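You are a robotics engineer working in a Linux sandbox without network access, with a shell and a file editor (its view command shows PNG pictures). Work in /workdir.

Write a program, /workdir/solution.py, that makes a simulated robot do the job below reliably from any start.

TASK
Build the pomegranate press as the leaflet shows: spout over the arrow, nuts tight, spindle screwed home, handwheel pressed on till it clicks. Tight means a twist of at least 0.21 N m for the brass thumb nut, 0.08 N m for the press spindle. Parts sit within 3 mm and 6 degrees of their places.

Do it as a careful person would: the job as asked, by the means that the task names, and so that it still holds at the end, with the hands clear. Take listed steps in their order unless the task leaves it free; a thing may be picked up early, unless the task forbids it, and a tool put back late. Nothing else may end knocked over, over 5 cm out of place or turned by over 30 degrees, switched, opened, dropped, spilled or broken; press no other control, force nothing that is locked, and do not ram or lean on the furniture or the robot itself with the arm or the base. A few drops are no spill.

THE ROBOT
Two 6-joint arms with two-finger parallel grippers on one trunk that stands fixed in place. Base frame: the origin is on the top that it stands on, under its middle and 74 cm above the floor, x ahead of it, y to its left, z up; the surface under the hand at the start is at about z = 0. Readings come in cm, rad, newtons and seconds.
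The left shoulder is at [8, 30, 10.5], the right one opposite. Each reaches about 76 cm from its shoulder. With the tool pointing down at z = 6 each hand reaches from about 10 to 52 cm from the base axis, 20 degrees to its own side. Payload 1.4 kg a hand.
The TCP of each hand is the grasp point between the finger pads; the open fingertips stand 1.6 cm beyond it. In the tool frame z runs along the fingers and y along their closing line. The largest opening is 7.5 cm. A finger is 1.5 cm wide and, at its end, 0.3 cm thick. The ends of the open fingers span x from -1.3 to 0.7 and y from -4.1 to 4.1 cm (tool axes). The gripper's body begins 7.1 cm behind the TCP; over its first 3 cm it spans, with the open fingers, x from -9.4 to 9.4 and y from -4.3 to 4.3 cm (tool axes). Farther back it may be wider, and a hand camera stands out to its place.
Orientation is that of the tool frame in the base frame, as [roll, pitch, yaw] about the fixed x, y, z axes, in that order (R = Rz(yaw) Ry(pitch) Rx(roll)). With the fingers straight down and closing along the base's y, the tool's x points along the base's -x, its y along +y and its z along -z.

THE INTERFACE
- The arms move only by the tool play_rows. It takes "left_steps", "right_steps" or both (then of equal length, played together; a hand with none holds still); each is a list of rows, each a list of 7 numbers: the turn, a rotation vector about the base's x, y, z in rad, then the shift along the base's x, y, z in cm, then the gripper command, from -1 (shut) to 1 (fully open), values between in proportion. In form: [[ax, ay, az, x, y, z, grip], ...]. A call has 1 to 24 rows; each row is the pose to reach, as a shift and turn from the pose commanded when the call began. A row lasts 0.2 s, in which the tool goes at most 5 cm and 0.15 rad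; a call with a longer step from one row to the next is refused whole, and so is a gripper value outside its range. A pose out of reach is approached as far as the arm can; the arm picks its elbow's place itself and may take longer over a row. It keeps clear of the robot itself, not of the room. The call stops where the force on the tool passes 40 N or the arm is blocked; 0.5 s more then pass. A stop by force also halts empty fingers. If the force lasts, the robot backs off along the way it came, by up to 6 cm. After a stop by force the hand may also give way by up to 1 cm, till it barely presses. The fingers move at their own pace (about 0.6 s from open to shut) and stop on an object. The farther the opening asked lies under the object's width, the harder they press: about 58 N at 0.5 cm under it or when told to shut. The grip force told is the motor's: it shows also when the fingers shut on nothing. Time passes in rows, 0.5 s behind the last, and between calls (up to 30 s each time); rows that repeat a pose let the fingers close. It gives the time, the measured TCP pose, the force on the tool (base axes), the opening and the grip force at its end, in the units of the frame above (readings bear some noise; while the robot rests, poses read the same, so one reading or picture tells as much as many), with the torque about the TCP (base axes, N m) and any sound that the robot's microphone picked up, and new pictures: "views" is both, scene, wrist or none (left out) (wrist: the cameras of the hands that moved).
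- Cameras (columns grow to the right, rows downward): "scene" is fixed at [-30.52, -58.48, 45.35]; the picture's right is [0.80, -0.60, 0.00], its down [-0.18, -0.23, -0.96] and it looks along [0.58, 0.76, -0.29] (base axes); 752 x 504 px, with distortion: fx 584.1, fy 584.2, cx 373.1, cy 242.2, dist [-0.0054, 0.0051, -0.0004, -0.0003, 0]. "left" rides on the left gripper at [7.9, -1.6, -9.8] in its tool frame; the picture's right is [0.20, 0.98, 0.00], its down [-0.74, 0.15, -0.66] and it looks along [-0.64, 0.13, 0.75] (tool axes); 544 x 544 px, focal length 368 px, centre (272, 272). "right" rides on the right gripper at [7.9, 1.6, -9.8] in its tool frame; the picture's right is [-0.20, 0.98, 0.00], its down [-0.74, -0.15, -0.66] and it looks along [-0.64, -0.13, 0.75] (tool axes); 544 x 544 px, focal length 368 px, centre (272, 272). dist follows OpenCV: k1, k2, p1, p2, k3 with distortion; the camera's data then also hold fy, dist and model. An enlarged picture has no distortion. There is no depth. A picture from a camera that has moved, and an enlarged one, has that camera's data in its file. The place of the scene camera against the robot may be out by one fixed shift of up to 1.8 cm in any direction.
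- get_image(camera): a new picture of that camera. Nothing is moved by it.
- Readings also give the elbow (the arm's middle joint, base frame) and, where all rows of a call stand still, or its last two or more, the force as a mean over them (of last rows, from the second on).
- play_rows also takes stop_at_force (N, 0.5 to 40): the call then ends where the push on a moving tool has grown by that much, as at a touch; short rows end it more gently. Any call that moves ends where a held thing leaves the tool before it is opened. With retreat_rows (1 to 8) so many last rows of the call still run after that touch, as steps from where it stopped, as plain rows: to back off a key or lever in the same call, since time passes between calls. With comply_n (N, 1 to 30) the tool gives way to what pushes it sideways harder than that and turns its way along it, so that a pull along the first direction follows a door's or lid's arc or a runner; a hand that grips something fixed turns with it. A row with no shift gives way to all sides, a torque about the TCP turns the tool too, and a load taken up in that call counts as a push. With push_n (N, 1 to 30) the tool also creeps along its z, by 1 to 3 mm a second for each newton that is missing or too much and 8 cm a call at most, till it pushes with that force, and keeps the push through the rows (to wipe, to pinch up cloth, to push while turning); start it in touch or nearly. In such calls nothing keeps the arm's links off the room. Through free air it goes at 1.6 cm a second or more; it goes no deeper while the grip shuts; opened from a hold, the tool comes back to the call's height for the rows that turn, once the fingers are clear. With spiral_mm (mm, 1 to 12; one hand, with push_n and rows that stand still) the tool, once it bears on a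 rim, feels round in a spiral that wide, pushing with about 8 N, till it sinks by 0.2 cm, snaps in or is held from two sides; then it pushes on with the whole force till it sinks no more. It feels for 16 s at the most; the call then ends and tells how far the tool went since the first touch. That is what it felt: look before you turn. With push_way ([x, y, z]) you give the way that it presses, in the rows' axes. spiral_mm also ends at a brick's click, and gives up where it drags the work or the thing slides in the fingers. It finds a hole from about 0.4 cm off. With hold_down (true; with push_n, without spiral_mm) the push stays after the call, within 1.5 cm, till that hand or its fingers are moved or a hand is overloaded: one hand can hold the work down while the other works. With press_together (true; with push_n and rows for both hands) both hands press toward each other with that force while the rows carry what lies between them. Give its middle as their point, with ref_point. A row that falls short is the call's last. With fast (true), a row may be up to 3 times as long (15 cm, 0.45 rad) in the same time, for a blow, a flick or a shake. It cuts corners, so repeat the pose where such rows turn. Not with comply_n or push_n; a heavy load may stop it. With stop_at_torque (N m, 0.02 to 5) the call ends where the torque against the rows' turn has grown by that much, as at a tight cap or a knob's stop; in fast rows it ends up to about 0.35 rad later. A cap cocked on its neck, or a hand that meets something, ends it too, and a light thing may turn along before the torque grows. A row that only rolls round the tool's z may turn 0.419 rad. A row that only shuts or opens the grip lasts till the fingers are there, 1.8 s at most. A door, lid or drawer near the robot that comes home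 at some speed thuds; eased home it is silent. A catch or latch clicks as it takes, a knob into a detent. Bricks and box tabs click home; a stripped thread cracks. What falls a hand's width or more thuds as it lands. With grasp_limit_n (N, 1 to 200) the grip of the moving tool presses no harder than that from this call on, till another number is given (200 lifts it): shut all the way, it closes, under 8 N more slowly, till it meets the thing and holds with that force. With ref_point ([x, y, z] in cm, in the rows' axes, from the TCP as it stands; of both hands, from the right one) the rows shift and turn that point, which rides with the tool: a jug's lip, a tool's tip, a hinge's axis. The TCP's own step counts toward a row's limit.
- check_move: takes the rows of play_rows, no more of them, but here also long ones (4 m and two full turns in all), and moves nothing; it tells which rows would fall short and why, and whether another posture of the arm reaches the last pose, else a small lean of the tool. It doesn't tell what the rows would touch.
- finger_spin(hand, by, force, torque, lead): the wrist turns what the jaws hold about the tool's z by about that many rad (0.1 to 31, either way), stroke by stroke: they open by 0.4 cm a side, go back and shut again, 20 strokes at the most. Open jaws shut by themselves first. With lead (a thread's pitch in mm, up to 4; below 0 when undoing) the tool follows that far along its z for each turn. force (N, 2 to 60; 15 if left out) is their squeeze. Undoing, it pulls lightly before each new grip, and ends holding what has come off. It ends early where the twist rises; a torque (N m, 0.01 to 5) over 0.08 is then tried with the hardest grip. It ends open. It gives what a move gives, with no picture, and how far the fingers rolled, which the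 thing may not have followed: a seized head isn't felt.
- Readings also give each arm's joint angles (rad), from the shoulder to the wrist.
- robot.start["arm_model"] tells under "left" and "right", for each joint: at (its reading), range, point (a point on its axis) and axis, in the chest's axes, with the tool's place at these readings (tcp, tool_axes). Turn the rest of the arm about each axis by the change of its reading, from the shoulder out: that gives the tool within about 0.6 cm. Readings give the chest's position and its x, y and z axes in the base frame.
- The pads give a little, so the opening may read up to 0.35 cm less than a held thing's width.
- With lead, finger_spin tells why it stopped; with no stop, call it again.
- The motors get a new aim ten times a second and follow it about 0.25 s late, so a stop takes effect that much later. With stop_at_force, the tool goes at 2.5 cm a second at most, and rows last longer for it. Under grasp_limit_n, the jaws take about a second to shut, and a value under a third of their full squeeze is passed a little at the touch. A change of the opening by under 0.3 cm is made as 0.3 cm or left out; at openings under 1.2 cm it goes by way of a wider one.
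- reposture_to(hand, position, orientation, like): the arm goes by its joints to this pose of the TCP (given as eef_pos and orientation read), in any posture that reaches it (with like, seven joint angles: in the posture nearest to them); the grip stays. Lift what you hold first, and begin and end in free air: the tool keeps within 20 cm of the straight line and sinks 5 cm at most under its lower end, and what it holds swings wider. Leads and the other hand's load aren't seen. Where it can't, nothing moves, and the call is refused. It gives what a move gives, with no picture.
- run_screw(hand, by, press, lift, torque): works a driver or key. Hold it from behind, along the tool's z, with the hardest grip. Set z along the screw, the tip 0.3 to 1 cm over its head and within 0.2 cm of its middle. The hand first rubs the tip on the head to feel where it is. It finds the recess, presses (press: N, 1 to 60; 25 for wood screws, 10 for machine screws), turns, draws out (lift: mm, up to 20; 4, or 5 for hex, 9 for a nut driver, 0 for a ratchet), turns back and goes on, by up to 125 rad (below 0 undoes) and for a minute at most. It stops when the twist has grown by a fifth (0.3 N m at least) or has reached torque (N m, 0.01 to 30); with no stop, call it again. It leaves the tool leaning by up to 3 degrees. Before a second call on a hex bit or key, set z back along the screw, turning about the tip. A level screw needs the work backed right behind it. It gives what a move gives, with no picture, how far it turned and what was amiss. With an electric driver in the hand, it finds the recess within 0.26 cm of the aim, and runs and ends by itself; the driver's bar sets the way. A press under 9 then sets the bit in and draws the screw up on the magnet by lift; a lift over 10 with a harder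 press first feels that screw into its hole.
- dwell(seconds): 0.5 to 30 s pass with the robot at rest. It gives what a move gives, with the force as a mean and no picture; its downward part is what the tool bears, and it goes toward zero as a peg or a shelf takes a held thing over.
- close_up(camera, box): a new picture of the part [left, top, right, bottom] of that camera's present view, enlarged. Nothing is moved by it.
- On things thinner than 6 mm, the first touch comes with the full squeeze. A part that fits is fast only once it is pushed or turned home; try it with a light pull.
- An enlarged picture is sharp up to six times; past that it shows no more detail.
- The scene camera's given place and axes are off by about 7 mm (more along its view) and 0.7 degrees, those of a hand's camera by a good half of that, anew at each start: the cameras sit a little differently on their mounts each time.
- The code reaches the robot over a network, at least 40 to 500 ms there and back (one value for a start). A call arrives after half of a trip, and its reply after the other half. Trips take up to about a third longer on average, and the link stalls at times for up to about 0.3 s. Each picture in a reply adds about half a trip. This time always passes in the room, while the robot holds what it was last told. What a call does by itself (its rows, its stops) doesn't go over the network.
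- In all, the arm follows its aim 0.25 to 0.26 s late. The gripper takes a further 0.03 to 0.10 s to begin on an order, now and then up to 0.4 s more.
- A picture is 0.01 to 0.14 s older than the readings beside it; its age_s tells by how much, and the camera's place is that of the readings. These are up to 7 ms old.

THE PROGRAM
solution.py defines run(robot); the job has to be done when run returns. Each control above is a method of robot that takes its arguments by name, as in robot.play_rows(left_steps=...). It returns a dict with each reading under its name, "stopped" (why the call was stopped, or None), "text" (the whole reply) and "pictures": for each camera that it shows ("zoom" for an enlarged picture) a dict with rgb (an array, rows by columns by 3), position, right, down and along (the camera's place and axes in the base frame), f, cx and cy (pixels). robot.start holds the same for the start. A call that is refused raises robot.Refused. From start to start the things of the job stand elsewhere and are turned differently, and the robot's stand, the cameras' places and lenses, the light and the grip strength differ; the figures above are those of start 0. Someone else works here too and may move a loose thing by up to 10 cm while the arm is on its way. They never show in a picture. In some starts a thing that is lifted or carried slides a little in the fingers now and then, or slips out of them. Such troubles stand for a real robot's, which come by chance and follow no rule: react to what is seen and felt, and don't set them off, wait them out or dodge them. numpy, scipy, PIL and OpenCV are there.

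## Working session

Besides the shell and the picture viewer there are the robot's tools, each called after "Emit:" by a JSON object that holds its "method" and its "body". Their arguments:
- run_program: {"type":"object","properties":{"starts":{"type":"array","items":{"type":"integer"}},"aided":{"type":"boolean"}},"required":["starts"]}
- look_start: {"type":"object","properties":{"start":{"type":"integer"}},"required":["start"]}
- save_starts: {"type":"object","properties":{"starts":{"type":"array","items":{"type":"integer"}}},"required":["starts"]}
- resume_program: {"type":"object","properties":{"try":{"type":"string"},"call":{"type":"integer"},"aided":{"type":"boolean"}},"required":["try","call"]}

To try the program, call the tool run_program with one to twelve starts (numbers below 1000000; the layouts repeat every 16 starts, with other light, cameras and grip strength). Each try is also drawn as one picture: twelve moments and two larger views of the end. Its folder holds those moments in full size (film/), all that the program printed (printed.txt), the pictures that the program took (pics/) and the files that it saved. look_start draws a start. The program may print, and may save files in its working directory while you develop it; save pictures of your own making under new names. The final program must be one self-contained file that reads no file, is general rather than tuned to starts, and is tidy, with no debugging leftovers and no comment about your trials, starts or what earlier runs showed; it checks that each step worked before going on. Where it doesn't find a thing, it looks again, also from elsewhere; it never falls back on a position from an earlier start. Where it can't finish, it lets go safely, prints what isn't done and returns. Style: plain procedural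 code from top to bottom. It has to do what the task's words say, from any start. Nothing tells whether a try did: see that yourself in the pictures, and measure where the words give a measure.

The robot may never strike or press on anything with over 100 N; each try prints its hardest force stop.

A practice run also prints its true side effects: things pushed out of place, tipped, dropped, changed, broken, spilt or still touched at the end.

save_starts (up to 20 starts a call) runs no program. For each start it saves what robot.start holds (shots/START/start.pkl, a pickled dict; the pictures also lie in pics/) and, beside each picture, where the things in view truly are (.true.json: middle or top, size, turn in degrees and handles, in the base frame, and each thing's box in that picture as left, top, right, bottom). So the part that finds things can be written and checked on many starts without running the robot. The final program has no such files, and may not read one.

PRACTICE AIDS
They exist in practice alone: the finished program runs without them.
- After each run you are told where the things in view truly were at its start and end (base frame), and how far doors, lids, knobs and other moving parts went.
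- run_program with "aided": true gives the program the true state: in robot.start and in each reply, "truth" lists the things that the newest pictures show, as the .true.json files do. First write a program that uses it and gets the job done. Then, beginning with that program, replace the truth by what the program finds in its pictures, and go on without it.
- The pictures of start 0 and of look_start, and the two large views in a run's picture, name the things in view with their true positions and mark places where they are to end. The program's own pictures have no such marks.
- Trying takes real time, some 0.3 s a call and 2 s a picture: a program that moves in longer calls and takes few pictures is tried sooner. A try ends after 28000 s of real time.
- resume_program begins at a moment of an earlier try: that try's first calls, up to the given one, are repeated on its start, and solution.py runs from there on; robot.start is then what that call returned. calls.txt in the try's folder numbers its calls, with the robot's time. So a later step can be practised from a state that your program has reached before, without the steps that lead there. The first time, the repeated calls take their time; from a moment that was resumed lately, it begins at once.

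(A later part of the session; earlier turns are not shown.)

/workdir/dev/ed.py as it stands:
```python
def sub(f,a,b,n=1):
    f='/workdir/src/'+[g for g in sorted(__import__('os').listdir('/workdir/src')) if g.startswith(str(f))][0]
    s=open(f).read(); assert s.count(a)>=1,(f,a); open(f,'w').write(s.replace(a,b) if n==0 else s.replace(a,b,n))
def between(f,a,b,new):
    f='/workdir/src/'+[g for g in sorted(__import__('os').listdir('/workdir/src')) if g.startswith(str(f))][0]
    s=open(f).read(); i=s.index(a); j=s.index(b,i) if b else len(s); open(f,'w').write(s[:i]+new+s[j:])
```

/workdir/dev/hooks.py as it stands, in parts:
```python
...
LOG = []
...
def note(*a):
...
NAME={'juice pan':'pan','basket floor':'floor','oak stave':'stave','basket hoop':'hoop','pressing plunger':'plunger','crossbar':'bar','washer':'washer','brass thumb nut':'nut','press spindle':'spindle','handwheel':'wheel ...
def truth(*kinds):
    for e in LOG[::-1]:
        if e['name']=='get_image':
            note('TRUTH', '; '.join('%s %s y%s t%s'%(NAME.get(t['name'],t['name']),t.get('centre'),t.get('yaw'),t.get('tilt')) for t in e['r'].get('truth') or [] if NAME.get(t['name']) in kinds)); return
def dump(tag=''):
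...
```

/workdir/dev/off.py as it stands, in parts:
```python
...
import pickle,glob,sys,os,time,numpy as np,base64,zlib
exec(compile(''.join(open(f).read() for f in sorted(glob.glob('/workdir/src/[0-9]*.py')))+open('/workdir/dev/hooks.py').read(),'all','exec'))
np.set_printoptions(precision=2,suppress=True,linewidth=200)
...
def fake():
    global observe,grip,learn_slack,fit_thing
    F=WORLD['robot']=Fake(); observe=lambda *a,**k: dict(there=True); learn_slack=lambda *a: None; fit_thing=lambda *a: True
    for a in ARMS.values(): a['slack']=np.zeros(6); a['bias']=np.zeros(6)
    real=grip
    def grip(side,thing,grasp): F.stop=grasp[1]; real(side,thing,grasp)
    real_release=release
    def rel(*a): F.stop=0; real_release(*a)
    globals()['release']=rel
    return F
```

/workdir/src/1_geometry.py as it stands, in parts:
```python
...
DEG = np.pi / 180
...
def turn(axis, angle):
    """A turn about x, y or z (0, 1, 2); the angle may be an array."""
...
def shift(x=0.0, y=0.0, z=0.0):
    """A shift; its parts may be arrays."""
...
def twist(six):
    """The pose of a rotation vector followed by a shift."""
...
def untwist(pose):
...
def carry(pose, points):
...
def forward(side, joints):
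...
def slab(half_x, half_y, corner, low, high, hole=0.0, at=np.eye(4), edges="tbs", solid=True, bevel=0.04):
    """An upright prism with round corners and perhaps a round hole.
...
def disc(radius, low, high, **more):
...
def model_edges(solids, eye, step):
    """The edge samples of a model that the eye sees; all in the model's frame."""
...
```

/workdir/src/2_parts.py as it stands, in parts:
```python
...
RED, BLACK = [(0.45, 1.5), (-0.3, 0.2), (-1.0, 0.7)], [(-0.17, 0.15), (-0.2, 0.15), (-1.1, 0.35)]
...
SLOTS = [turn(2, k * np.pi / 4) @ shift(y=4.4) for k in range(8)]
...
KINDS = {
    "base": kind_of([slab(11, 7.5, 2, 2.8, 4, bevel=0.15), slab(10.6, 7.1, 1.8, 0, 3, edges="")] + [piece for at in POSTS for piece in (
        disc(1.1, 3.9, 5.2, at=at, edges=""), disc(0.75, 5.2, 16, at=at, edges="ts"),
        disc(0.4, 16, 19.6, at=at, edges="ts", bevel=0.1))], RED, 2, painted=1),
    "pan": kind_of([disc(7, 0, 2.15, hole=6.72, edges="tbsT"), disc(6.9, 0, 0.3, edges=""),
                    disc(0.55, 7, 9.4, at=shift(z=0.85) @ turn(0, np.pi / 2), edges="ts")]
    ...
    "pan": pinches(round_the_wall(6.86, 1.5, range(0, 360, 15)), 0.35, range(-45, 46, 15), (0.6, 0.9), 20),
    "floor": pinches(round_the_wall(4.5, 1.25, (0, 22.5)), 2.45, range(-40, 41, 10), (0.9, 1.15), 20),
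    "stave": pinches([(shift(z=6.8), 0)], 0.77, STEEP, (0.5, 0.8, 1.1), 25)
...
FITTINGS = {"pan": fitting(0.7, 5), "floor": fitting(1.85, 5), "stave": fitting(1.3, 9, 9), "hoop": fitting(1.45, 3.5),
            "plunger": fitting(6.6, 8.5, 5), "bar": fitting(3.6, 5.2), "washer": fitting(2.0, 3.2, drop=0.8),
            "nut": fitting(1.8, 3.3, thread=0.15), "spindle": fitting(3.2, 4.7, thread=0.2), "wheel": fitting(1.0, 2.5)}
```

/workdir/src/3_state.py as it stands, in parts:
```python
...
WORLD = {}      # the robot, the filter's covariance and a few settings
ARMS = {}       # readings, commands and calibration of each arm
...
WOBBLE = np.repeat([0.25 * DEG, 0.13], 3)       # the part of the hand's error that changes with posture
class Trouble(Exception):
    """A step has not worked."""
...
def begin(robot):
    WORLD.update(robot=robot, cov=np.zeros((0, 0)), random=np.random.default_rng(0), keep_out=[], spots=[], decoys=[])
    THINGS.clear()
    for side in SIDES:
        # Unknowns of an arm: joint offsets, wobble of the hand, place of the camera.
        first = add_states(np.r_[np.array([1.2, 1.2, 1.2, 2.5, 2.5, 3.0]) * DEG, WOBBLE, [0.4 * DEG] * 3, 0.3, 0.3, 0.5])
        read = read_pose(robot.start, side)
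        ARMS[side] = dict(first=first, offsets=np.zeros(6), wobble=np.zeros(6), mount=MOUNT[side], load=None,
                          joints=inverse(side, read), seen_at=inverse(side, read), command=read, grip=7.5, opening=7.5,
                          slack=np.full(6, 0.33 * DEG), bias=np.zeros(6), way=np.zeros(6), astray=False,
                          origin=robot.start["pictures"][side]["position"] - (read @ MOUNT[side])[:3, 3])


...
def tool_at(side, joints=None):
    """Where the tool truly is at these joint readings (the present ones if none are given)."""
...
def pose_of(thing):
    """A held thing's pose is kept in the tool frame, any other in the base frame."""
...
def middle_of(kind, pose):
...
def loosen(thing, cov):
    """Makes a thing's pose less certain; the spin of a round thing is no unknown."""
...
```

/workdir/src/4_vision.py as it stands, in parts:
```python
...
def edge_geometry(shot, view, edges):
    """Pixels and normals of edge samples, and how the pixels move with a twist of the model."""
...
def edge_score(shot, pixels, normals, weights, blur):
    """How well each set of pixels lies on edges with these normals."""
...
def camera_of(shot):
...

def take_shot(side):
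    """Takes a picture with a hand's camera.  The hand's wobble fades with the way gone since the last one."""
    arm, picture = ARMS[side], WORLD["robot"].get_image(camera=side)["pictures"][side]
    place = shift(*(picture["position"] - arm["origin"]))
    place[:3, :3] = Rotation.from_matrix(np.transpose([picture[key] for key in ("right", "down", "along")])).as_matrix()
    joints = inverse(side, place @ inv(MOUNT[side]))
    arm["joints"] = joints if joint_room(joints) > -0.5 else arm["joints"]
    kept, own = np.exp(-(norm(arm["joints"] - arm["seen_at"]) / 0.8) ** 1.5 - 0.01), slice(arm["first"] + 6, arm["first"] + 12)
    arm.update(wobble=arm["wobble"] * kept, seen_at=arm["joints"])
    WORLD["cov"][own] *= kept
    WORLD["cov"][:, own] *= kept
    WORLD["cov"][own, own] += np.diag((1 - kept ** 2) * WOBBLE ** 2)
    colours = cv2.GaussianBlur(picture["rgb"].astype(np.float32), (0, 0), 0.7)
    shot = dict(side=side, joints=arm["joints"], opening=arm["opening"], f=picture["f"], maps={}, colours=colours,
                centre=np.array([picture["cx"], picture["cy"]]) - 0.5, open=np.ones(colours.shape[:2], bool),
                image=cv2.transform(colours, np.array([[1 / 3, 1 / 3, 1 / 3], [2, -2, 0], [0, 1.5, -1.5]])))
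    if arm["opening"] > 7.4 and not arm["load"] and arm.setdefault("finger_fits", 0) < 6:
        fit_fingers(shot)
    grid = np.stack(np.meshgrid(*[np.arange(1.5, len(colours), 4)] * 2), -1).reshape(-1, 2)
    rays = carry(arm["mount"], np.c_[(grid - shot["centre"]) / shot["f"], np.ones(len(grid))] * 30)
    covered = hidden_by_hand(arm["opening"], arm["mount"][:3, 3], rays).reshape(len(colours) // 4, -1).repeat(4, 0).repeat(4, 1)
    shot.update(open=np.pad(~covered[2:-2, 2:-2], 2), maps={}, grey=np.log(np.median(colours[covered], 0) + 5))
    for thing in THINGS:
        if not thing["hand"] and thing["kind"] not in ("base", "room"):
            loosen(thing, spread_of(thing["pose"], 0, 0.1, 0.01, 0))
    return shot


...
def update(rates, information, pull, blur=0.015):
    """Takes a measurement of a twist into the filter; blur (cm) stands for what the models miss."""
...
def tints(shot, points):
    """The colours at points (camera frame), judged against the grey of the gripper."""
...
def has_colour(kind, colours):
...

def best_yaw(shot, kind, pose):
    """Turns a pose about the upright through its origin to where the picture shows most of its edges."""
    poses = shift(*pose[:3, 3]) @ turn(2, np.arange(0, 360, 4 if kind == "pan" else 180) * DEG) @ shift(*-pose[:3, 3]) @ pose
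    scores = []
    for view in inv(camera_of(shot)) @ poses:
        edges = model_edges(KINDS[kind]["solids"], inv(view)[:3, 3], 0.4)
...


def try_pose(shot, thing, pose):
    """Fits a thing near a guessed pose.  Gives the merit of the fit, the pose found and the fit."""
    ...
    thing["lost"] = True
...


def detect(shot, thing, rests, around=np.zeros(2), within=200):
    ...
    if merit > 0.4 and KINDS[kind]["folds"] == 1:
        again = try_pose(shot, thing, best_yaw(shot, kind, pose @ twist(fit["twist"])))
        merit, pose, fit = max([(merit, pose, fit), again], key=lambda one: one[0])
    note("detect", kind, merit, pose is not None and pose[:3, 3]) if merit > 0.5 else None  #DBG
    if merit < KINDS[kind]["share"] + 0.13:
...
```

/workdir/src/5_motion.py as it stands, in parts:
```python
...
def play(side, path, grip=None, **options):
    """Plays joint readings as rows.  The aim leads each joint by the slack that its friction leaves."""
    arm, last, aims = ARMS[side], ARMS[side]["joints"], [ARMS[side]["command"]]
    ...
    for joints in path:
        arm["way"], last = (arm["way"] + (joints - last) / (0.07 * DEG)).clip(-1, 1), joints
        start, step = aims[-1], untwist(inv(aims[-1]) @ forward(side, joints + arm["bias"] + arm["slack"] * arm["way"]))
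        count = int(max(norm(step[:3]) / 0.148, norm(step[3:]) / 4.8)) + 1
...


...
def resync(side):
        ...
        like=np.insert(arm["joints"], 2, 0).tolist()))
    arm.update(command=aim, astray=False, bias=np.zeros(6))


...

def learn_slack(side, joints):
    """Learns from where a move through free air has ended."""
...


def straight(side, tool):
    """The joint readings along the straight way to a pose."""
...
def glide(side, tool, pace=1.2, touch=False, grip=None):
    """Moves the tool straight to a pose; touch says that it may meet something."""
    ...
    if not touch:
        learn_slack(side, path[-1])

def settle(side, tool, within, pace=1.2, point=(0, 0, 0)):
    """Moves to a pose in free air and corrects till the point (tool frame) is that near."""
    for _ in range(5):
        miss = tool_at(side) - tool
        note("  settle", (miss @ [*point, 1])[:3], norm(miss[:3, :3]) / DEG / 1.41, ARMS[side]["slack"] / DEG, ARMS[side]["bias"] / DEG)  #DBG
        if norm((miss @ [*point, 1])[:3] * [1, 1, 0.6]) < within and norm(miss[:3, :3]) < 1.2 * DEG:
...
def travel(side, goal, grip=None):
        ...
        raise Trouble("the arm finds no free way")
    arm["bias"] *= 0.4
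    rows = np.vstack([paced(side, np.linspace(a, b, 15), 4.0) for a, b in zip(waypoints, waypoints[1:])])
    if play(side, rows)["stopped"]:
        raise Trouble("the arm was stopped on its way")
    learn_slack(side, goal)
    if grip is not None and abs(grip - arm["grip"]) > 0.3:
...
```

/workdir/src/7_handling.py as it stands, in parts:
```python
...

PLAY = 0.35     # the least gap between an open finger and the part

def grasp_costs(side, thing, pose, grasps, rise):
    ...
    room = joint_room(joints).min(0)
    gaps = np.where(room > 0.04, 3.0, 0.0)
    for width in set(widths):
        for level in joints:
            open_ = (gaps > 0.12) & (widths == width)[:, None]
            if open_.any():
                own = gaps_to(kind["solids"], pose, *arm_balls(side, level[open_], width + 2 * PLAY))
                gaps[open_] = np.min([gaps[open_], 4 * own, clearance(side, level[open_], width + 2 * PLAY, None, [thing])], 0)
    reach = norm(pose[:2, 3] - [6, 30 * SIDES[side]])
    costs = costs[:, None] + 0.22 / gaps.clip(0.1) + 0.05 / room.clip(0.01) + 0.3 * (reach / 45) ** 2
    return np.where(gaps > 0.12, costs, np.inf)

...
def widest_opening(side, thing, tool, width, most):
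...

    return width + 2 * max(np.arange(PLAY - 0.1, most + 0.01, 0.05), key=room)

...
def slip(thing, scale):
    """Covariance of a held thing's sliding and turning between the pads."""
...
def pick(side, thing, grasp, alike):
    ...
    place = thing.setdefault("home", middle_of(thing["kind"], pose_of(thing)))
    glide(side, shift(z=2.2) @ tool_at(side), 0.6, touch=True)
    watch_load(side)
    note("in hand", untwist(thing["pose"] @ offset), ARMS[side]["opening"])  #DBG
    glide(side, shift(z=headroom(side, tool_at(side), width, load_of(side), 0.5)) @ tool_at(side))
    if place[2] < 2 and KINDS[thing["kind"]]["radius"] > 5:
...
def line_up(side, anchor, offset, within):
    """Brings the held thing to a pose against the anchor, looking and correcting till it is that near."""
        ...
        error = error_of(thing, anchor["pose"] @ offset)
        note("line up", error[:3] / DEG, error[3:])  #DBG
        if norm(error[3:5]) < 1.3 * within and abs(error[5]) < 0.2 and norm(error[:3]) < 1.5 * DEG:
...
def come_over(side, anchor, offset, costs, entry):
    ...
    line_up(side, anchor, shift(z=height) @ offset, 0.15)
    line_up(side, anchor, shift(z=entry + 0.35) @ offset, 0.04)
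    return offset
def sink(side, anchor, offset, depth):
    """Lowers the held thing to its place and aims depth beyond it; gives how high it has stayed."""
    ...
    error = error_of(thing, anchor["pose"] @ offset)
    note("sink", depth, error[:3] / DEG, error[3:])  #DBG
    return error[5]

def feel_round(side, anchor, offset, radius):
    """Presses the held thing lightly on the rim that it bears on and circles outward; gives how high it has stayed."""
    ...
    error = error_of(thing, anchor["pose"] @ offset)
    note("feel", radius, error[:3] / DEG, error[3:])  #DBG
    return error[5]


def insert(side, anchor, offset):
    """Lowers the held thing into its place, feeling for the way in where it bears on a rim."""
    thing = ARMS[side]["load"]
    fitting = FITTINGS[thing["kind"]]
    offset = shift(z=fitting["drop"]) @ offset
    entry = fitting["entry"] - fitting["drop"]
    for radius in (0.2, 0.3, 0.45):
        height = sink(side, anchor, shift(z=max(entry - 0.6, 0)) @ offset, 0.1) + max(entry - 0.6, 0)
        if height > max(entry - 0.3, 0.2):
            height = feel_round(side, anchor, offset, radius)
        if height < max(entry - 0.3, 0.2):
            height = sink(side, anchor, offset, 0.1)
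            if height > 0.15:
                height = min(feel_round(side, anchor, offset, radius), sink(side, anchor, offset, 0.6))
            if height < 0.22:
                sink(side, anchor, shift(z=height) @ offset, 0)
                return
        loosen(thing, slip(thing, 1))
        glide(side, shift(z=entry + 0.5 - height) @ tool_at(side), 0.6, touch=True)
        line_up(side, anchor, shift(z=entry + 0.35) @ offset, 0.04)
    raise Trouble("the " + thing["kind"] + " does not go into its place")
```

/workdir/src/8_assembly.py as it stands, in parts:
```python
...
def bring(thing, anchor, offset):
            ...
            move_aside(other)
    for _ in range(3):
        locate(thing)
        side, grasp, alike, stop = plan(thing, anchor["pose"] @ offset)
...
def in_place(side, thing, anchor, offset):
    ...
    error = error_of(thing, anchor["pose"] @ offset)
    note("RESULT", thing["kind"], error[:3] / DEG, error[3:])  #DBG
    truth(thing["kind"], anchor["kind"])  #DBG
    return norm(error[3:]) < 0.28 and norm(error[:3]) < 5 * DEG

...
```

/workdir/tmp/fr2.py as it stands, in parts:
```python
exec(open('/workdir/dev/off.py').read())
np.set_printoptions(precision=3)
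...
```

```bash
cd /workdir; python - <<'E'
exec(open('/workdir/dev/ed.py').read())
s=open('/workdir/dev/hooks.py').read()
s=s.replace("        if e['name']=='get_image':\n            note('TRUTH'","        if e['r'].get('truth'):\n            note('TRUTH'")
open('/workdir/dev/hooks.py','w').write(s)
# friction estimate
sub(3,'''slack=np.full(6, 0.33 * DEG), bias=np.zeros(6), way=np.zeros(6), astray=False,''','''lead=np.tile([0, 0.33 * DEG], (6, 1)), lead_cov=np.tile(np.diag([0.3 * DEG, 0.2 * DEG]) ** 2, (6, 1, 1)),
                          way=np.zeros(6), astray=False,''')
sub(5,'''    """Plays joint readings as rows.  The aim leads each joint by the slack that its friction leaves."""''','''    """Plays joint readings as rows.  The aim leads each joint by its sag and by the slack that its friction leaves."""''')
sub(5,'''/ (0.07 * DEG)).clip(-1, 1), joints
        start, step = aims[-1], untwist(inv(aims[-1]) @ forward(side, joints + arm["bias"] + arm["slack"] * arm["way"]))''','''/ (0.11 * DEG)).clip(-1, 1), joints
        start, step = aims[-1], untwist(inv(aims[-1]) @ forward(side, joints + arm["lead"][:, 0] + arm["lead"][:, 1] * arm["way"]))''')
sub(5,'''    arm.update(command=aim, astray=False, bias=np.zeros(6))''','''    arm.update(command=aim, astray=False)''')
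between(5,'def learn_slack','def straight','''def learn_lead(side, start, goal):
    """Learns each joint's sag and slack from where a move through free air has ended."""
    arm, rates = ARMS[side], np.c_[np.ones(6), ARMS[side]["way"]]
    arm["lead_cov"] += np.diag([0.35 * DEG, 0.08 * DEG]) ** 2 * (min(norm(goal - start), 1) + 0.01)
    shared = np.einsum("jab,jb->ja", arm["lead_cov"], rates)
    gain = shared / ((shared * rates).sum(1, keepdims=True) + (0.12 * DEG) ** 2)
    arm["lead"] = (arm["lead"] + gain * (goal - arm["joints"]).clip(-DEG, DEG)[:, None]).clip([-3 * DEG, 0], [3 * DEG, DEG])
    arm["lead_cov"] -= gain[:, :, None] * shared[:, None]


''')
sub(5,'learn_slack(side, path[-1])','learn_lead(side, path[0], path[-1])')
sub(5,'''    arm["bias"] *= 0.4
''','')
sub(5,'learn_slack(side, goal)','learn_lead(side, waypoints[0], goal)')
sub(5,'ARMS[side]["slack"] / DEG, ARMS[side]["bias"] / DEG)','*ARMS[side]["lead"].T / DEG)')
sub(5,'''    for _ in range(5):
        miss''','''    for _ in range(4):
        miss''')
sub(4,'''    kept, own = np.exp(-(norm(arm["joints"] - arm["seen_at"]) / 0.8) ** 1.5 - 0.01), slice(arm["first"] + 6, arm["first"] + 12)
    arm.update(wobble=arm["wobble"] * kept, seen_at=arm["joints"])
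    WORLD["cov"][own] *= kept
    WORLD["cov"][:, own] *= kept
    WORLD["cov"][own, own] += np.diag((1 - kept ** 2) * WOBBLE ** 2)
''','''    fade_wobble(side, np.exp(-(norm(arm["joints"] - arm["seen_at"]) / 0.8) ** 1.5 - 0.04))
    arm["seen_at"] = arm["joints"]
''')
sub(4,'''def take_shot(side):''','''def fade_wobble(side, kept):
    """Keeps only a share of what is known of a hand's wobble."""
    arm, own = ARMS[side], slice(ARMS[side]["first"] + 6, ARMS[side]["first"] + 12)
    arm["wobble"] = arm["wobble"] * kept
    WORLD["cov"][own] *= kept
    WORLD["cov"][:, own] *= kept
    WORLD["cov"][own, own] += np.diag((1 - kept ** 2) * WOBBLE ** 2)


def take_shot(side):''')
# spout
between(4,'def best_yaw','def try_pose','''def turned_round(shot, kind, pose):
    """A part that looks much the same either way round in its other pose; for the pan, where its spout shows."""
    if kind != "pan":
        return [shift(*pose[:3, 3]) @ turn(2, np.pi) @ shift(*-pose[:3, 3]) @ pose]
    poses, scores = pose @ turn(2, np.arange(0, 360, 2) * DEG), []
    for view in inv(camera_of(shot)) @ poses:
        edges = model_edges(KINDS[kind]["solids"], inv(view)[:3, 3], 0.3)
        edges = edges[norm(edges[:, :2], axis=1) > 7.2]
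        colours = tints(shot, carry(view, np.array([[0, -7.8, 1], [0, -8.4, 1], [0, -9, 1]])))[0]
        scores.append(len(edges) > 10 and edge_score(shot, *edge_geometry(shot, view, edges)[:2], edges[:, 6], 2)
                      + 0.2 * has_colour(kind, colours).mean())
    note("spout", max(scores), np.sort(scores)[-10])  #DBG
    return [poses[np.argmax(scores)]] if max(scores) > 0.72 else []


''')
sub(4,'''        again = try_pose(shot, thing, best_yaw(shot, kind, pose @ twist(fit["twist"])))
        merit, pose, fit = max([(merit, pose, fit), again], key=lambda one: one[0])
''','''        tried = [try_pose(shot, thing, other) for other in turned_round(shot, kind, pose @ twist(fit["twist"]))]
        merit, pose, fit = max(tried + [(merit * (kind != "pan"), pose, fit)], key=lambda one: one[0])
''')
sub(2,'''disc(0.4, 16, 19.6, at=at, edges="ts", bevel=0.1))], RED''','''disc(0.4, 16, 19.6, at=at, edges="ts", bevel=0.1))]
                    + [slab(0.6, 0.3, 0.05, 4, 4.8, at=at @ shift(y=3.05), edges="") for at in SLOTS[1::2]], RED''')
sub(2,'(0.9, 1.15), 20),','(1.0, 1.25), 20),')
# planner thresholds
sub(7,'PLAY = 0.35 ','PLAY = 0.28 ')
sub(7,'''    gaps = np.where(room > 0.04, 3.0, 0.0)
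''','''    least = -0.15 if thing["hand"] else 0.12
    gaps = np.where(room > 0.2 * least + 0.03, 3.0, least)
''')
sub(7,'open_ = (gaps > 0.12)','open_ = (gaps > least)')
sub(7,'''4 * own, clearance''','''own + 3 * own.clip(0), clearance''')
sub(7,'''0.22 / gaps.clip(0.1) +''','''0.25 / (gaps + 0.1).clip(0.03) +''')
sub(7,'np.where(gaps > 0.12, costs, np.inf)','np.where(gaps > least, costs, np.inf)')
sub(7,'np.arange(PLAY - 0.1, most + 0.01, 0.05)','np.arange(0.2, most + 0.01, 0.05)')
sub(7,'''    for _ in range(5):
        settle(side, anchor''','''    for _ in range(3):
        settle(side, anchor''')
sub(7,'@ offset, 0.04)','@ offset, 0.07)',0)
sub(7,'''    glide(side, shift(z=2.2) @ tool_at(side), 0.6, touch=True)
''','''    glide(side, shift(z=2.2) @ tool_at(side), 0.6, touch=True)
    fade_wobble(side, 0.8)
    ARMS[side]["lead_cov"][:, 0, 0] += (0.3 * DEG) ** 2
''')
between(7,'def insert',None,'''def insert(side, anchor, offset):
    """Lowers the held thing into its place, feeling for the way in where it bears on a rim."""
    thing = ARMS[side]["load"]
    fitting = FITTINGS[thing["kind"]]
    offset, entry = shift(z=fitting["drop"]) @ offset, fitting["entry"] - fitting["drop"]
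    mouth = max(entry - 0.7, 0)
    for radius in (0.25, 0.35, 0.5):
        height = sink(side, anchor, shift(z=mouth) @ offset, 0.1) + mouth
        if height > mouth + 0.3:
            height = feel_round(side, anchor, offset, radius)
        if height < mouth + 0.45:
            height = sink(side, anchor, offset, 0.3)
            if height > 0.2:
                height = min(feel_round(side, anchor, offset, radius), sink(side, anchor, offset, 0.5))
            if height < 0.42:
                sink(side, anchor, shift(z=height) @ offset, 0)
                return
        loosen(thing, slip(thing, 1))
        glide(side, shift(z=entry + 0.5 - height) @ tool_at(side), 0.6, touch=True)
        line_up(side, anchor, shift(z=entry + 0.35) @ offset, 0.07)
    raise Trouble("the " + thing["kind"] + " does not go into its place")
''')
sub(7,'''    note("sink", depth, error[:3] / DEG, error[3:])  #DBG
''','''    note("sink", depth, error[:3] / DEG, error[3:], true_near(thing))  #DBG
''')
sub(7,'''    note("feel", radius, error[:3] / DEG, error[3:])  #DBG
''','''    note("feel", radius, error[:3] / DEG, error[3:], true_near(thing))  #DBG
''')
sub(7,'''note("line up", error[:3] / DEG, error[3:])''','''note("line up", error[:3] / DEG, error[3:], true_near(thing))''')
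sub(8,'''    note("RESULT", thing["kind"], error[:3] / DEG, error[3:])  #DBG
    truth(thing["kind"], anchor["kind"])  #DBG
''','''    note("RESULT", thing["kind"], error[:3] / DEG, error[3:], true_near(thing), true_near(anchor))  #DBG
''')
s=open('/workdir/dev/off.py').read().replace('learn_slack','learn_lead').replace("a['slack']=np.zeros(6); a['bias']=np.zeros(6)","a['lead']=np.zeros((6,2))")
open('/workdir/dev/off.py','w').write(s)
E
cat >> dev/hooks.py <<'E'
def true_near(thing):
    for e in LOG[::-1]:
        if isinstance(e, dict) and e['r'].get('truth'):
            p=middle_of(thing['kind'],pose_of(thing)); ts=[t for t in e['r']['truth'] if NAME.get(t['name'])==thing['kind']]
            if not ts: return ''
            t=min(ts,key=lambda t: norm(p-t['centre'])); return 'T%s y%s t%s'%(t['centre'],t.get('yaw'),t.get('tilt'))
    return ''
E
python dev/mk.py dev/e7.py
```

```text
1730 lines
```

Emit:
{"method": "run_program", "body": {"starts": [32,34], "aided": true}}

```text
start 32: the program ran to its end; ended at 653 s after 406 calls; force stops 0; side effects: none; picture: runs/016_start32/film.png
truly, at the start (base frame, cm): juice pan middle [11.7, 54.2, 1.1], turned -34.0 degrees; basket floor middle [43.6, 48.6, 0.9], turned -101.0 degrees; oak stave middle [23.0, 10.9, 4.3], turned -101.0 degrees; oak stave middle [22.2, 6.4, 4.3], turned -101.0 degrees; oak stave middle [21.3, 2.0, 4.3], turned -101.0 degrees; oak stave middle [20.4, -2.4, 4.3], turned -101.0 degrees; oak stave middle [27.7, 9.9, 4.3], turned -101.0 degrees; oak stave middle [26.9, 5.5, 4.3], turned -101.0 degrees; oak stave middle [26.0, 1.1, 4.3], turned -101.0 degrees; oak stave middle [25.1, -3.3, 4.3], turned -101.0 degrees; basket hoop middle [39.8, 9.2, 0.9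], turned -86.0 degrees; pressing plunger middle [38.9, 62.1, 4.2], turned -79.0 degrees; crossbar middle [42.6, 28.2, 0.8], turned -90.0 degrees; washer middle [41.1, -3.0, 2.7], turned -90.0 degrees; washer middle [41.1, -7.0, 2.7], turned -90.0 degrees; brass thumb nut middle [14.5, 3.8, 1.0], turned -57.0 degrees
truly, at the end (base frame, cm): juice pan middle [28.8, 28.1, 5.1], turned -91.0 degrees; basket floor middle [30.0, 28.2, 5.3], turned 176.0 degrees; oak stave middle [22.9, 10.9, 4.3], turned -102.0 degrees; oak stave middle [27.1, 31.6, 8.6], turned 41.0 degrees; oak stave middle [30.3, 32.6, 8.6], turned -4.0 degrees; oak stave middle [33.3, 31.1, 8.6], turned -49.0 degrees; oak stave middle [26.7, 25.4, 8.6], turned 131.0 degrees; oak stave middle [29.7, 23.8, 8.6], turned -4.0 degrees; oak stave middle [32.9, 24.9, 8.6], turned 42.0 degrees; oak stave middle [34.4, 27.9, 8.6], turned -94.0 degrees; basket hoop middle [39.8, 9.2, 0.9], turned -86.0 degrees; pressing plunger middle [38.9, 62.1, 4.2], turned -79.0 degrees; crossbar middle [42.6, 28.2, 0.8], turned -90.0 degrees; washer middle [41.1, -3.0, 2.7], turned -90.0 degrees; washer middle [41.1, -7.0, 2.7], turned -90.0 degrees; brass thumb nut middle [14.5, 3.8, 1.0], turned -57.0 degrees
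52: THINGS base 29.7 28.5 9.9 a-89; rack 24.2 4.0 1.0 a80; bar 42.4 29.0 0.8 a91; pan 10.8 54.7 1.2 a-33; floor 43.0 49.5 0.7 a-7; hoop 39.8 9.7 1.1 a0; block 40.8 -4.4 1.4 a1; plunger 38.0 63.0 4.1 a0; wheel 50.6 65.3 1.1 a0; nut 47.0 5.9 0.7 a0; nut 14.6 3.9 0.7 a0; spindle 58.6 -1.6 1.1 a-36 L pics 23
406 no grasp takes the stave to its place
406 no grasp takes the stave to its place
grasp, alike, stop = plan(thing, anchor["pose"] @ offset)
                               ~~~~^^^^^^^^^^^^^^^^^^^^^^^^^^^^^^^^
  File "solution.py", line 1347, in plan
    raise Trouble("no grasp takes the " + thing["kind"] + " to its place")
<run_path>.Trouble: no grasp takes the stave to its place

calls 406 cpu 97

start 34: the program ran to its end; ended at 255 s after 121 calls; force stops 0; side effects: none; picture: runs/016_start34/film.png
truly, at the start (base frame, cm): juice pan middle [26.1, 33.3, 1.1], turned -59.0 degrees; basket floor middle [44.3, 29.0, 0.9], turned -93.0 degrees; oak stave middle [16.1, -12.5, 4.3], turned -86.0 degrees; oak stave middle [16.5, -17.0, 4.3], turned -86.0 degrees; oak stave middle [16.8, -21.5, 4.3], turned -86.0 degrees; oak stave middle [17.2, -26.0, 4.3], turned -86.0 degrees; oak stave middle [20.9, -12.2, 4.3], turned -86.0 degrees; oak stave middle [21.3, -16.6, 4.3], turned -86.0 degrees; oak stave middle [21.6, -21.1, 4.3], turned -86.0 degrees; oak stave middle [22.0, -25.6, 4.3], turned -86.0 degrees; basket hoop middle [38.3, -12.9, 0.9], turned -93.0 degrees; pressing plunger middle [43.8, 42.3, 4.2], turned -161.0 degrees; crossbar middle [46.6, 10.3, 0.8], turned 93.0 degrees; washer middle [44.0, -24.1, 2.7], turned -83.0 degrees; washer middle [44.5, -28.1, 2.7], turned -83.0 degrees; brass thumb nut middle [47.7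, -17.4, 1.0], turned -179.0 degrees
truly, at the end (base frame, cm): juice pan middle [28.8, 8.1, 5.1], turned -90.0 degrees; basket floor middle [30.0, 8.2, 5.3], turned 148.0 degrees; oak stave middle [16.1, -12.5, 4.3], turned -86.0 degrees; oak stave middle [16.5, -17.0, 4.3], turned -86.0 degrees; oak stave middle [16.8, -21.5, 4.3], turned -86.0 degrees; oak stave middle [17.2, -26.0, 4.3], turned -86.0 degrees; oak stave middle [20.9, -12.2, 4.3], turned -86.0 degrees; oak stave middle [21.3, -16.6, 4.3], turned -86.0 degrees; oak stave middle [21.6, -21.1, 4.3], turned -86.0 degrees; oak stave middle [22.0, -25.6, 4.3], turned -86.0 degrees; basket hoop middle [38.3, -12.9, 0.9], turned -93.0 degrees; pressing plunger middle [43.8, 42.3, 4.2], turned -161.0 degrees; crossbar middle [46.6, 10.3, 0.8], turned 93.0 degrees; washer middle [44.0, -24.1, 2.7], turned -83.0 degrees; washer middle [44.5, -28.1, 2.7], turned -83.0 degrees; brass thumb nut middle [47.7, -17.4, 1.0], turned -179.0 degrees
47: THINGS base 30.4 7.6 9.9 a-91; rack 19.0 -19.5 1.0 a94; bar 47.2 9.6 0.8 a92; pan 27.1 33.1 1.1 a-60; floor 45.1 28.4 0.7 a30; hoop 38.3 -13.6 1.1 a0; block 43.6 -27.0 1.4 a6; plunger 44.9 41.7 4.2 a0; wheel 59.5 39.3 1.1 a0; nut 47.8 -18.2 0.7 a0; nut 44.0 -2.3 0.7 a0; spindle 21.7 -32.8 1.2 a79 L pics 20
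121 no grasp takes the stave to its place
121 no grasp takes the stave to its place
grasp, alike, stop = plan(thing, anchor["pose"] @ offset)
                               ~~~~^^^^^^^^^^^^^^^^^^^^^^^^^^^^^^^^
  File "solution.py", line 1347, in plan
    raise Trouble("no grasp takes the " + thing["kind"] + " to its place")
<run_path>.Trouble: no grasp takes the stave to its place

calls 121 cpu 57
```

```bash
cd /workdir; grep -E "plan|sink|feel|RESULT|TROUBLE|SAYS|STOP|in hand" runs/016_start32/notes.txt | cut -c1-165 | head -70; grep -E "plan|sink|feel|RESULT|TROUBLE|SAYS|STOP|in hand" runs/016_start34/notes.txt | cut -c1-165 | tail -8
```

```text
52: plan pan 0 1.15 0.49 grasp [ 0.   -0.    1.31 -6.67  1.61  2.1 ] False
64: in hand [ 0.   -0.02 -0.01 -0.4   0.02  0.02] 0.34
76: sink 0.10 [-0.14  0.13  0.13] [-0.02  0.09  0.15] T[28.8, 28.1, 5.2] y-91.0 t1
77: sink 0.30 [-0.03  0.05  0.02] [-0.05  0.11  0.14] T[28.8, 28.1, 5.2] y-91.0 t1
78: sink 0 [-0.07 -0.12 -0.09] [0.03 0.02 0.09] T[28.8, 28.1, 5.2] y-91.0 t1
81: RESULT pan [-0.05  0.13 -0.4 ] [-0.1   0.01  0.13] T[28.8, 28.1, 5.1] y-91.0 t0 
81: plan floor 0 1.74 0.70 grasp [ 0.03 -0.17  0.39 -1.93  4.07  2.23] False
98: in hand [ 0.01 -0.   -0.01 -0.15  0.03 -0.07] 2.39
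112: sink 0.10 [0.13 0.12 0.38] [-0.03 -0.14 -0.13] T[29.9, 28.1, 6.2] y175.0 t1
113: sink 0.30 [0.19 0.02 0.38] [-0.06 -0.06  0.13] T[29.9, 28.1, 5.4] y175.0 t1
114: sink 0 [ 0.08 -0.04  0.13] [-0.09 -0.05  0.12] T[29.9, 28.1, 5.4] y174.0 t0
117: RESULT floor [ 0.03  0.02 -0.94] [-0.02  0.08  0.1 ] T[30.1, 28.2, 5.3] y174.0 t0 T[28.8, 28.1, 5.1] y-91.0 t0
117: plan stave 0 4.14 0.69 grasp [ 0.55 -0.55  1.5  -0.   -0.6   7.04] False
130: in hand [ 0.01 -0.01 -0.01 -0.03  0.03 -0.13] 2.81
139: sink 0.10 [ 0.12 -0.12 -0.19] [ 0.07  0.1  -0.08] T[34.5, 27.8, 9.2] y-95.0 t1
140: sink 0.30 [ 0.12 -0.12 -0.07] [ 0.08  0.14 -0.19] T[34.6, 27.8, 8.6] y-95.0 t1
141: sink 0 [ 0.18 -0.11 -0.02] [0.02 0.02 0.04] T[34.5, 27.8, 8.6] y-95.0 t1
144: RESULT stave [-1.09  0.17 -0.78] [-0.   -0.06 -0.14] T[34.5, 27.8, 8.6] y-95.0 t0 T[30.1, 28.1, 5.3] y175.0 t0
144: plan stave 0 1.91 0.66 grasp [ 0.   -0.52  0.   -0.42  0.    7.13] False
159: in hand [ 0.   -0.04 -0.01  0.16  0.04  0.01] 0.70
177: sink 0.10 [ 0.11 -0.27 -0.1 ] [0.04 0.07 0.13] T[33.4, 31.0, 9.6] y-49.0 t1
178: sink 0.30 [ 0.31 -0.31 -0.17] [ 0.07  0.03 -0.22] T[33.4, 31.0, 8.6] y-49.0 t1
179: sink 0 [ 0.15 -0.2   0.04] [0.06 0.03 0.05] T[33.4, 31.0, 8.7] y-49.0 t1
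182: RESULT stave [ 0.12 -0.51 -0.6 ] [-0.11 -0.05 -0.07] T[33.4, 31.0, 8.6] y-49.0 t0 T[30.1, 28.2, 5.3] y176.0 t0
182: plan stave 0 2.02 0.76 grasp [ 0.   -0.35  0.   -0.36  0.    7.2 ] False
196: in hand [-0.   -0.03  0.   -0.02 -0.01  0.  ] 0.70
214: sink 0.10 [-0.    0.13  0.1 ] [-0.    0.02 -0.09] T[33.0, 24.9, 9.2] y41.0 t1
215: sink 0.30 [-0.05  0.07  0.19] [ 0.01 -0.02 -0.12] T[33.0, 24.9, 8.6] y41.0 t1
216: sink 0 [-0.04 -0.04  0.02] [0.02 0.   0.03] T[33.0, 24.9, 8.6] y41.0 t1
219: RESULT stave [-0.16 -0.12  0.78] [-0.14 -0.04 -0.01] T[32.9, 24.8, 8.6] y41.0 t0 T[30.1, 28.2, 5.3] y176.0 t0
219: plan stave 0 1.80 0.70 grasp [ 0.   -0.35  0.   -0.36  0.    7.2 ] False
235: in hand [ 0.01 -0.03 -0.    0.19  0.   -0.02] 0.70
246: sink 0.10 [0.11 0.15 0.03] [-0.07 -0.02 -0.03] T[30.5, 32.5, 9.1] y-4.0 t1
247: sink 0.30 [ 0.01  0.02 -0.01] [-0.02 -0.05 -0.01] T[30.5, 32.5, 8.6] y-4.0 t1
248: sink 0 [-0.06  0.13  0.2 ] [-0.08  0.01  0.01] T[30.5, 32.5, 8.6] y-4.0 t1
251: RESULT stave [-0.04  0.14 -0.58] [-0.17 -0.06  0.03] T[30.4, 32.5, 8.6] y-4.0 t0 T[30.1, 28.2, 5.3] y175.0 t0
251: plan stave 0 2.84 0.81 grasp [ 0.   -0.17  0.   -0.28  0.    7.26] [10.77 54.74  0.  ]
265: in hand [-0.   -0.03  0.    0.15 -0.03  0.1 ] 0.71
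278: sink 0.20 [ 0.13 -0.33  0.12] [ 0.05 -0.02 -0.1 ] T[11.8, 54.4, 3.8] y60.0 t1
281: plan stave 0 1.50 0.60 grasp [ 0.   -0.35  0.   -0.36  0.    7.2 ] False
292: in hand [ 0.   -0.03  0.    0.01  0.04  0.11] 0.70
307: sink 0.10 [-0.13 -0.46 -0.14] [-0.07  0.01  0.56] T[29.5, 23.8, 9.9] y-4.0 t0
309: feel 0.25 [ 0.23 -0.08 -0.13] [0.17 0.02 0.66] T[29.8, 23.8, 9.4] y-4.0 t1
310: sink 0.30 [-0.1  -0.11 -0.06] [ 0.1   0.06 -0.21] T[29.7, 23.8, 8.6] y-4.0 t1
311: sink 0 [-0.02 -0.33  0.07] [ 0.07 -0.02 -0.  ] T[29.7, 23.8, 8.6] y-4.0 t0
314: RESULT stave [-0.18  0.21  0.81] [-0.13 -0.07  0.  ] T[29.7, 23.8, 8.6] y-4.0 t0 T[30.0, 28.2, 5.3] y176.0 t0
314: plan stave 0 1.78 0.68 grasp [ 0.   -0.52  0.   -0.42  0.    7.13] False
328: in hand [ 0.   -0.04 -0.    0.13  0.03 -0.16] 0.70
343: sink 0.10 [-0.2   0.08  0.03] [-0.09  0.01 -0.02] T[27.1, 31.6, 9.3] y41.0 t1
344: sink 0.30 [-0.09 -0.02  0.09] [-0.02  0.03 -0.11] T[27.2, 31.6, 8.6] y41.0 t1
345: sink 0 [-0.09 -0.02  0.09] [-0.01  0.03  0.01] T[27.2, 31.6, 8.6] y41.0 t1
348: RESULT stave [ 0.13 -0.18 -0.22] [-0.18 -0.   -0.05] T[27.1, 31.6, 8.6] y41.0 t0 T[30.0, 28.2, 5.3] y176.0 t0
348: plan stave 0 5.63 1.00 grasp [ 0.41 -0.41  1.53 -0.   -0.5   7.14] [10.77 54.74  0.  ]
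364: in hand [ 0.01  0.01 -0.01 -0.15  0.02 -0.01] 2.81
375: sink 0.20 [-0.1   0.03 -0.04] [-0.07 -0.    0.18] T[11.7, 54.3, 3.8] y-61.0 t1
378: plan stave 0 1.78 0.67 grasp [ 0.   -0.35  0.   -0.36  0.    7.2 ] False
389: in hand [-0.   -0.04 -0.    0.31 -0.04 -0.1 ] 0.70
401: sink 0.10 [-0.   -0.04 -0.15] [ 0.02 -0.01 -0.09] T[26.7, 25.3, 9.2] y130.0 t1
402: sink 0.30 [ 0.   -0.15  0.02] [ 0.05  0.01 -0.13] T[26.7, 25.3, 8.6] y130.0 t1
403: sink 0 [ 0.12 -0.14  0.06] [0.02 0.03 0.02] T[26.7, 25.3, 8.6] y130.0 t1
406: RESULT stave [-0.3  -0.6  -0.05] [-0.02 -0.02 -0.05] T[26.7, 25.4, 8.6] y131.0 t0 T[30.0, 28.2, 5.3] y176.0 t0
406: TROUBLE no grasp takes the stave to its place
406: TROUBLE no grasp takes the stave to its place
    side, grasp, alike, stop = plan(thing, anchor["pose"] @ offset)
  File "solution.py", line 1347, in plan
116: sink 0.10 [-0.03 -0.08  0.03] [ 0.07 -0.05  0.04] T[29.9, 8.1, 6.4] y148.0 t1
117: sink 0.30 [-0.03 -0.08  0.03] [ 0.05 -0.07  0.14] T[29.9, 8.2, 5.4] y148.0 t1
118: sink 0 [ 0.07 -0.04  0.05] [ 0.   -0.07  0.01] T[29.9, 8.2, 5.4] y148.0 t0
121: RESULT floor [-0.06 -0.03 -1.3 ] [-0.03 -0.12  0.06] T[30.0, 8.2, 5.3] y148.0 t0 T[28.8, 8.1, 5.1] y-90.0 t0
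121: TROUBLE no grasp takes the stave to its place
121: TROUBLE no grasp takes the stave to its place
    side, grasp, alike, stop = plan(thing, anchor["pose"] @ offset)
  File "solution.py", line 1347, in plan
```

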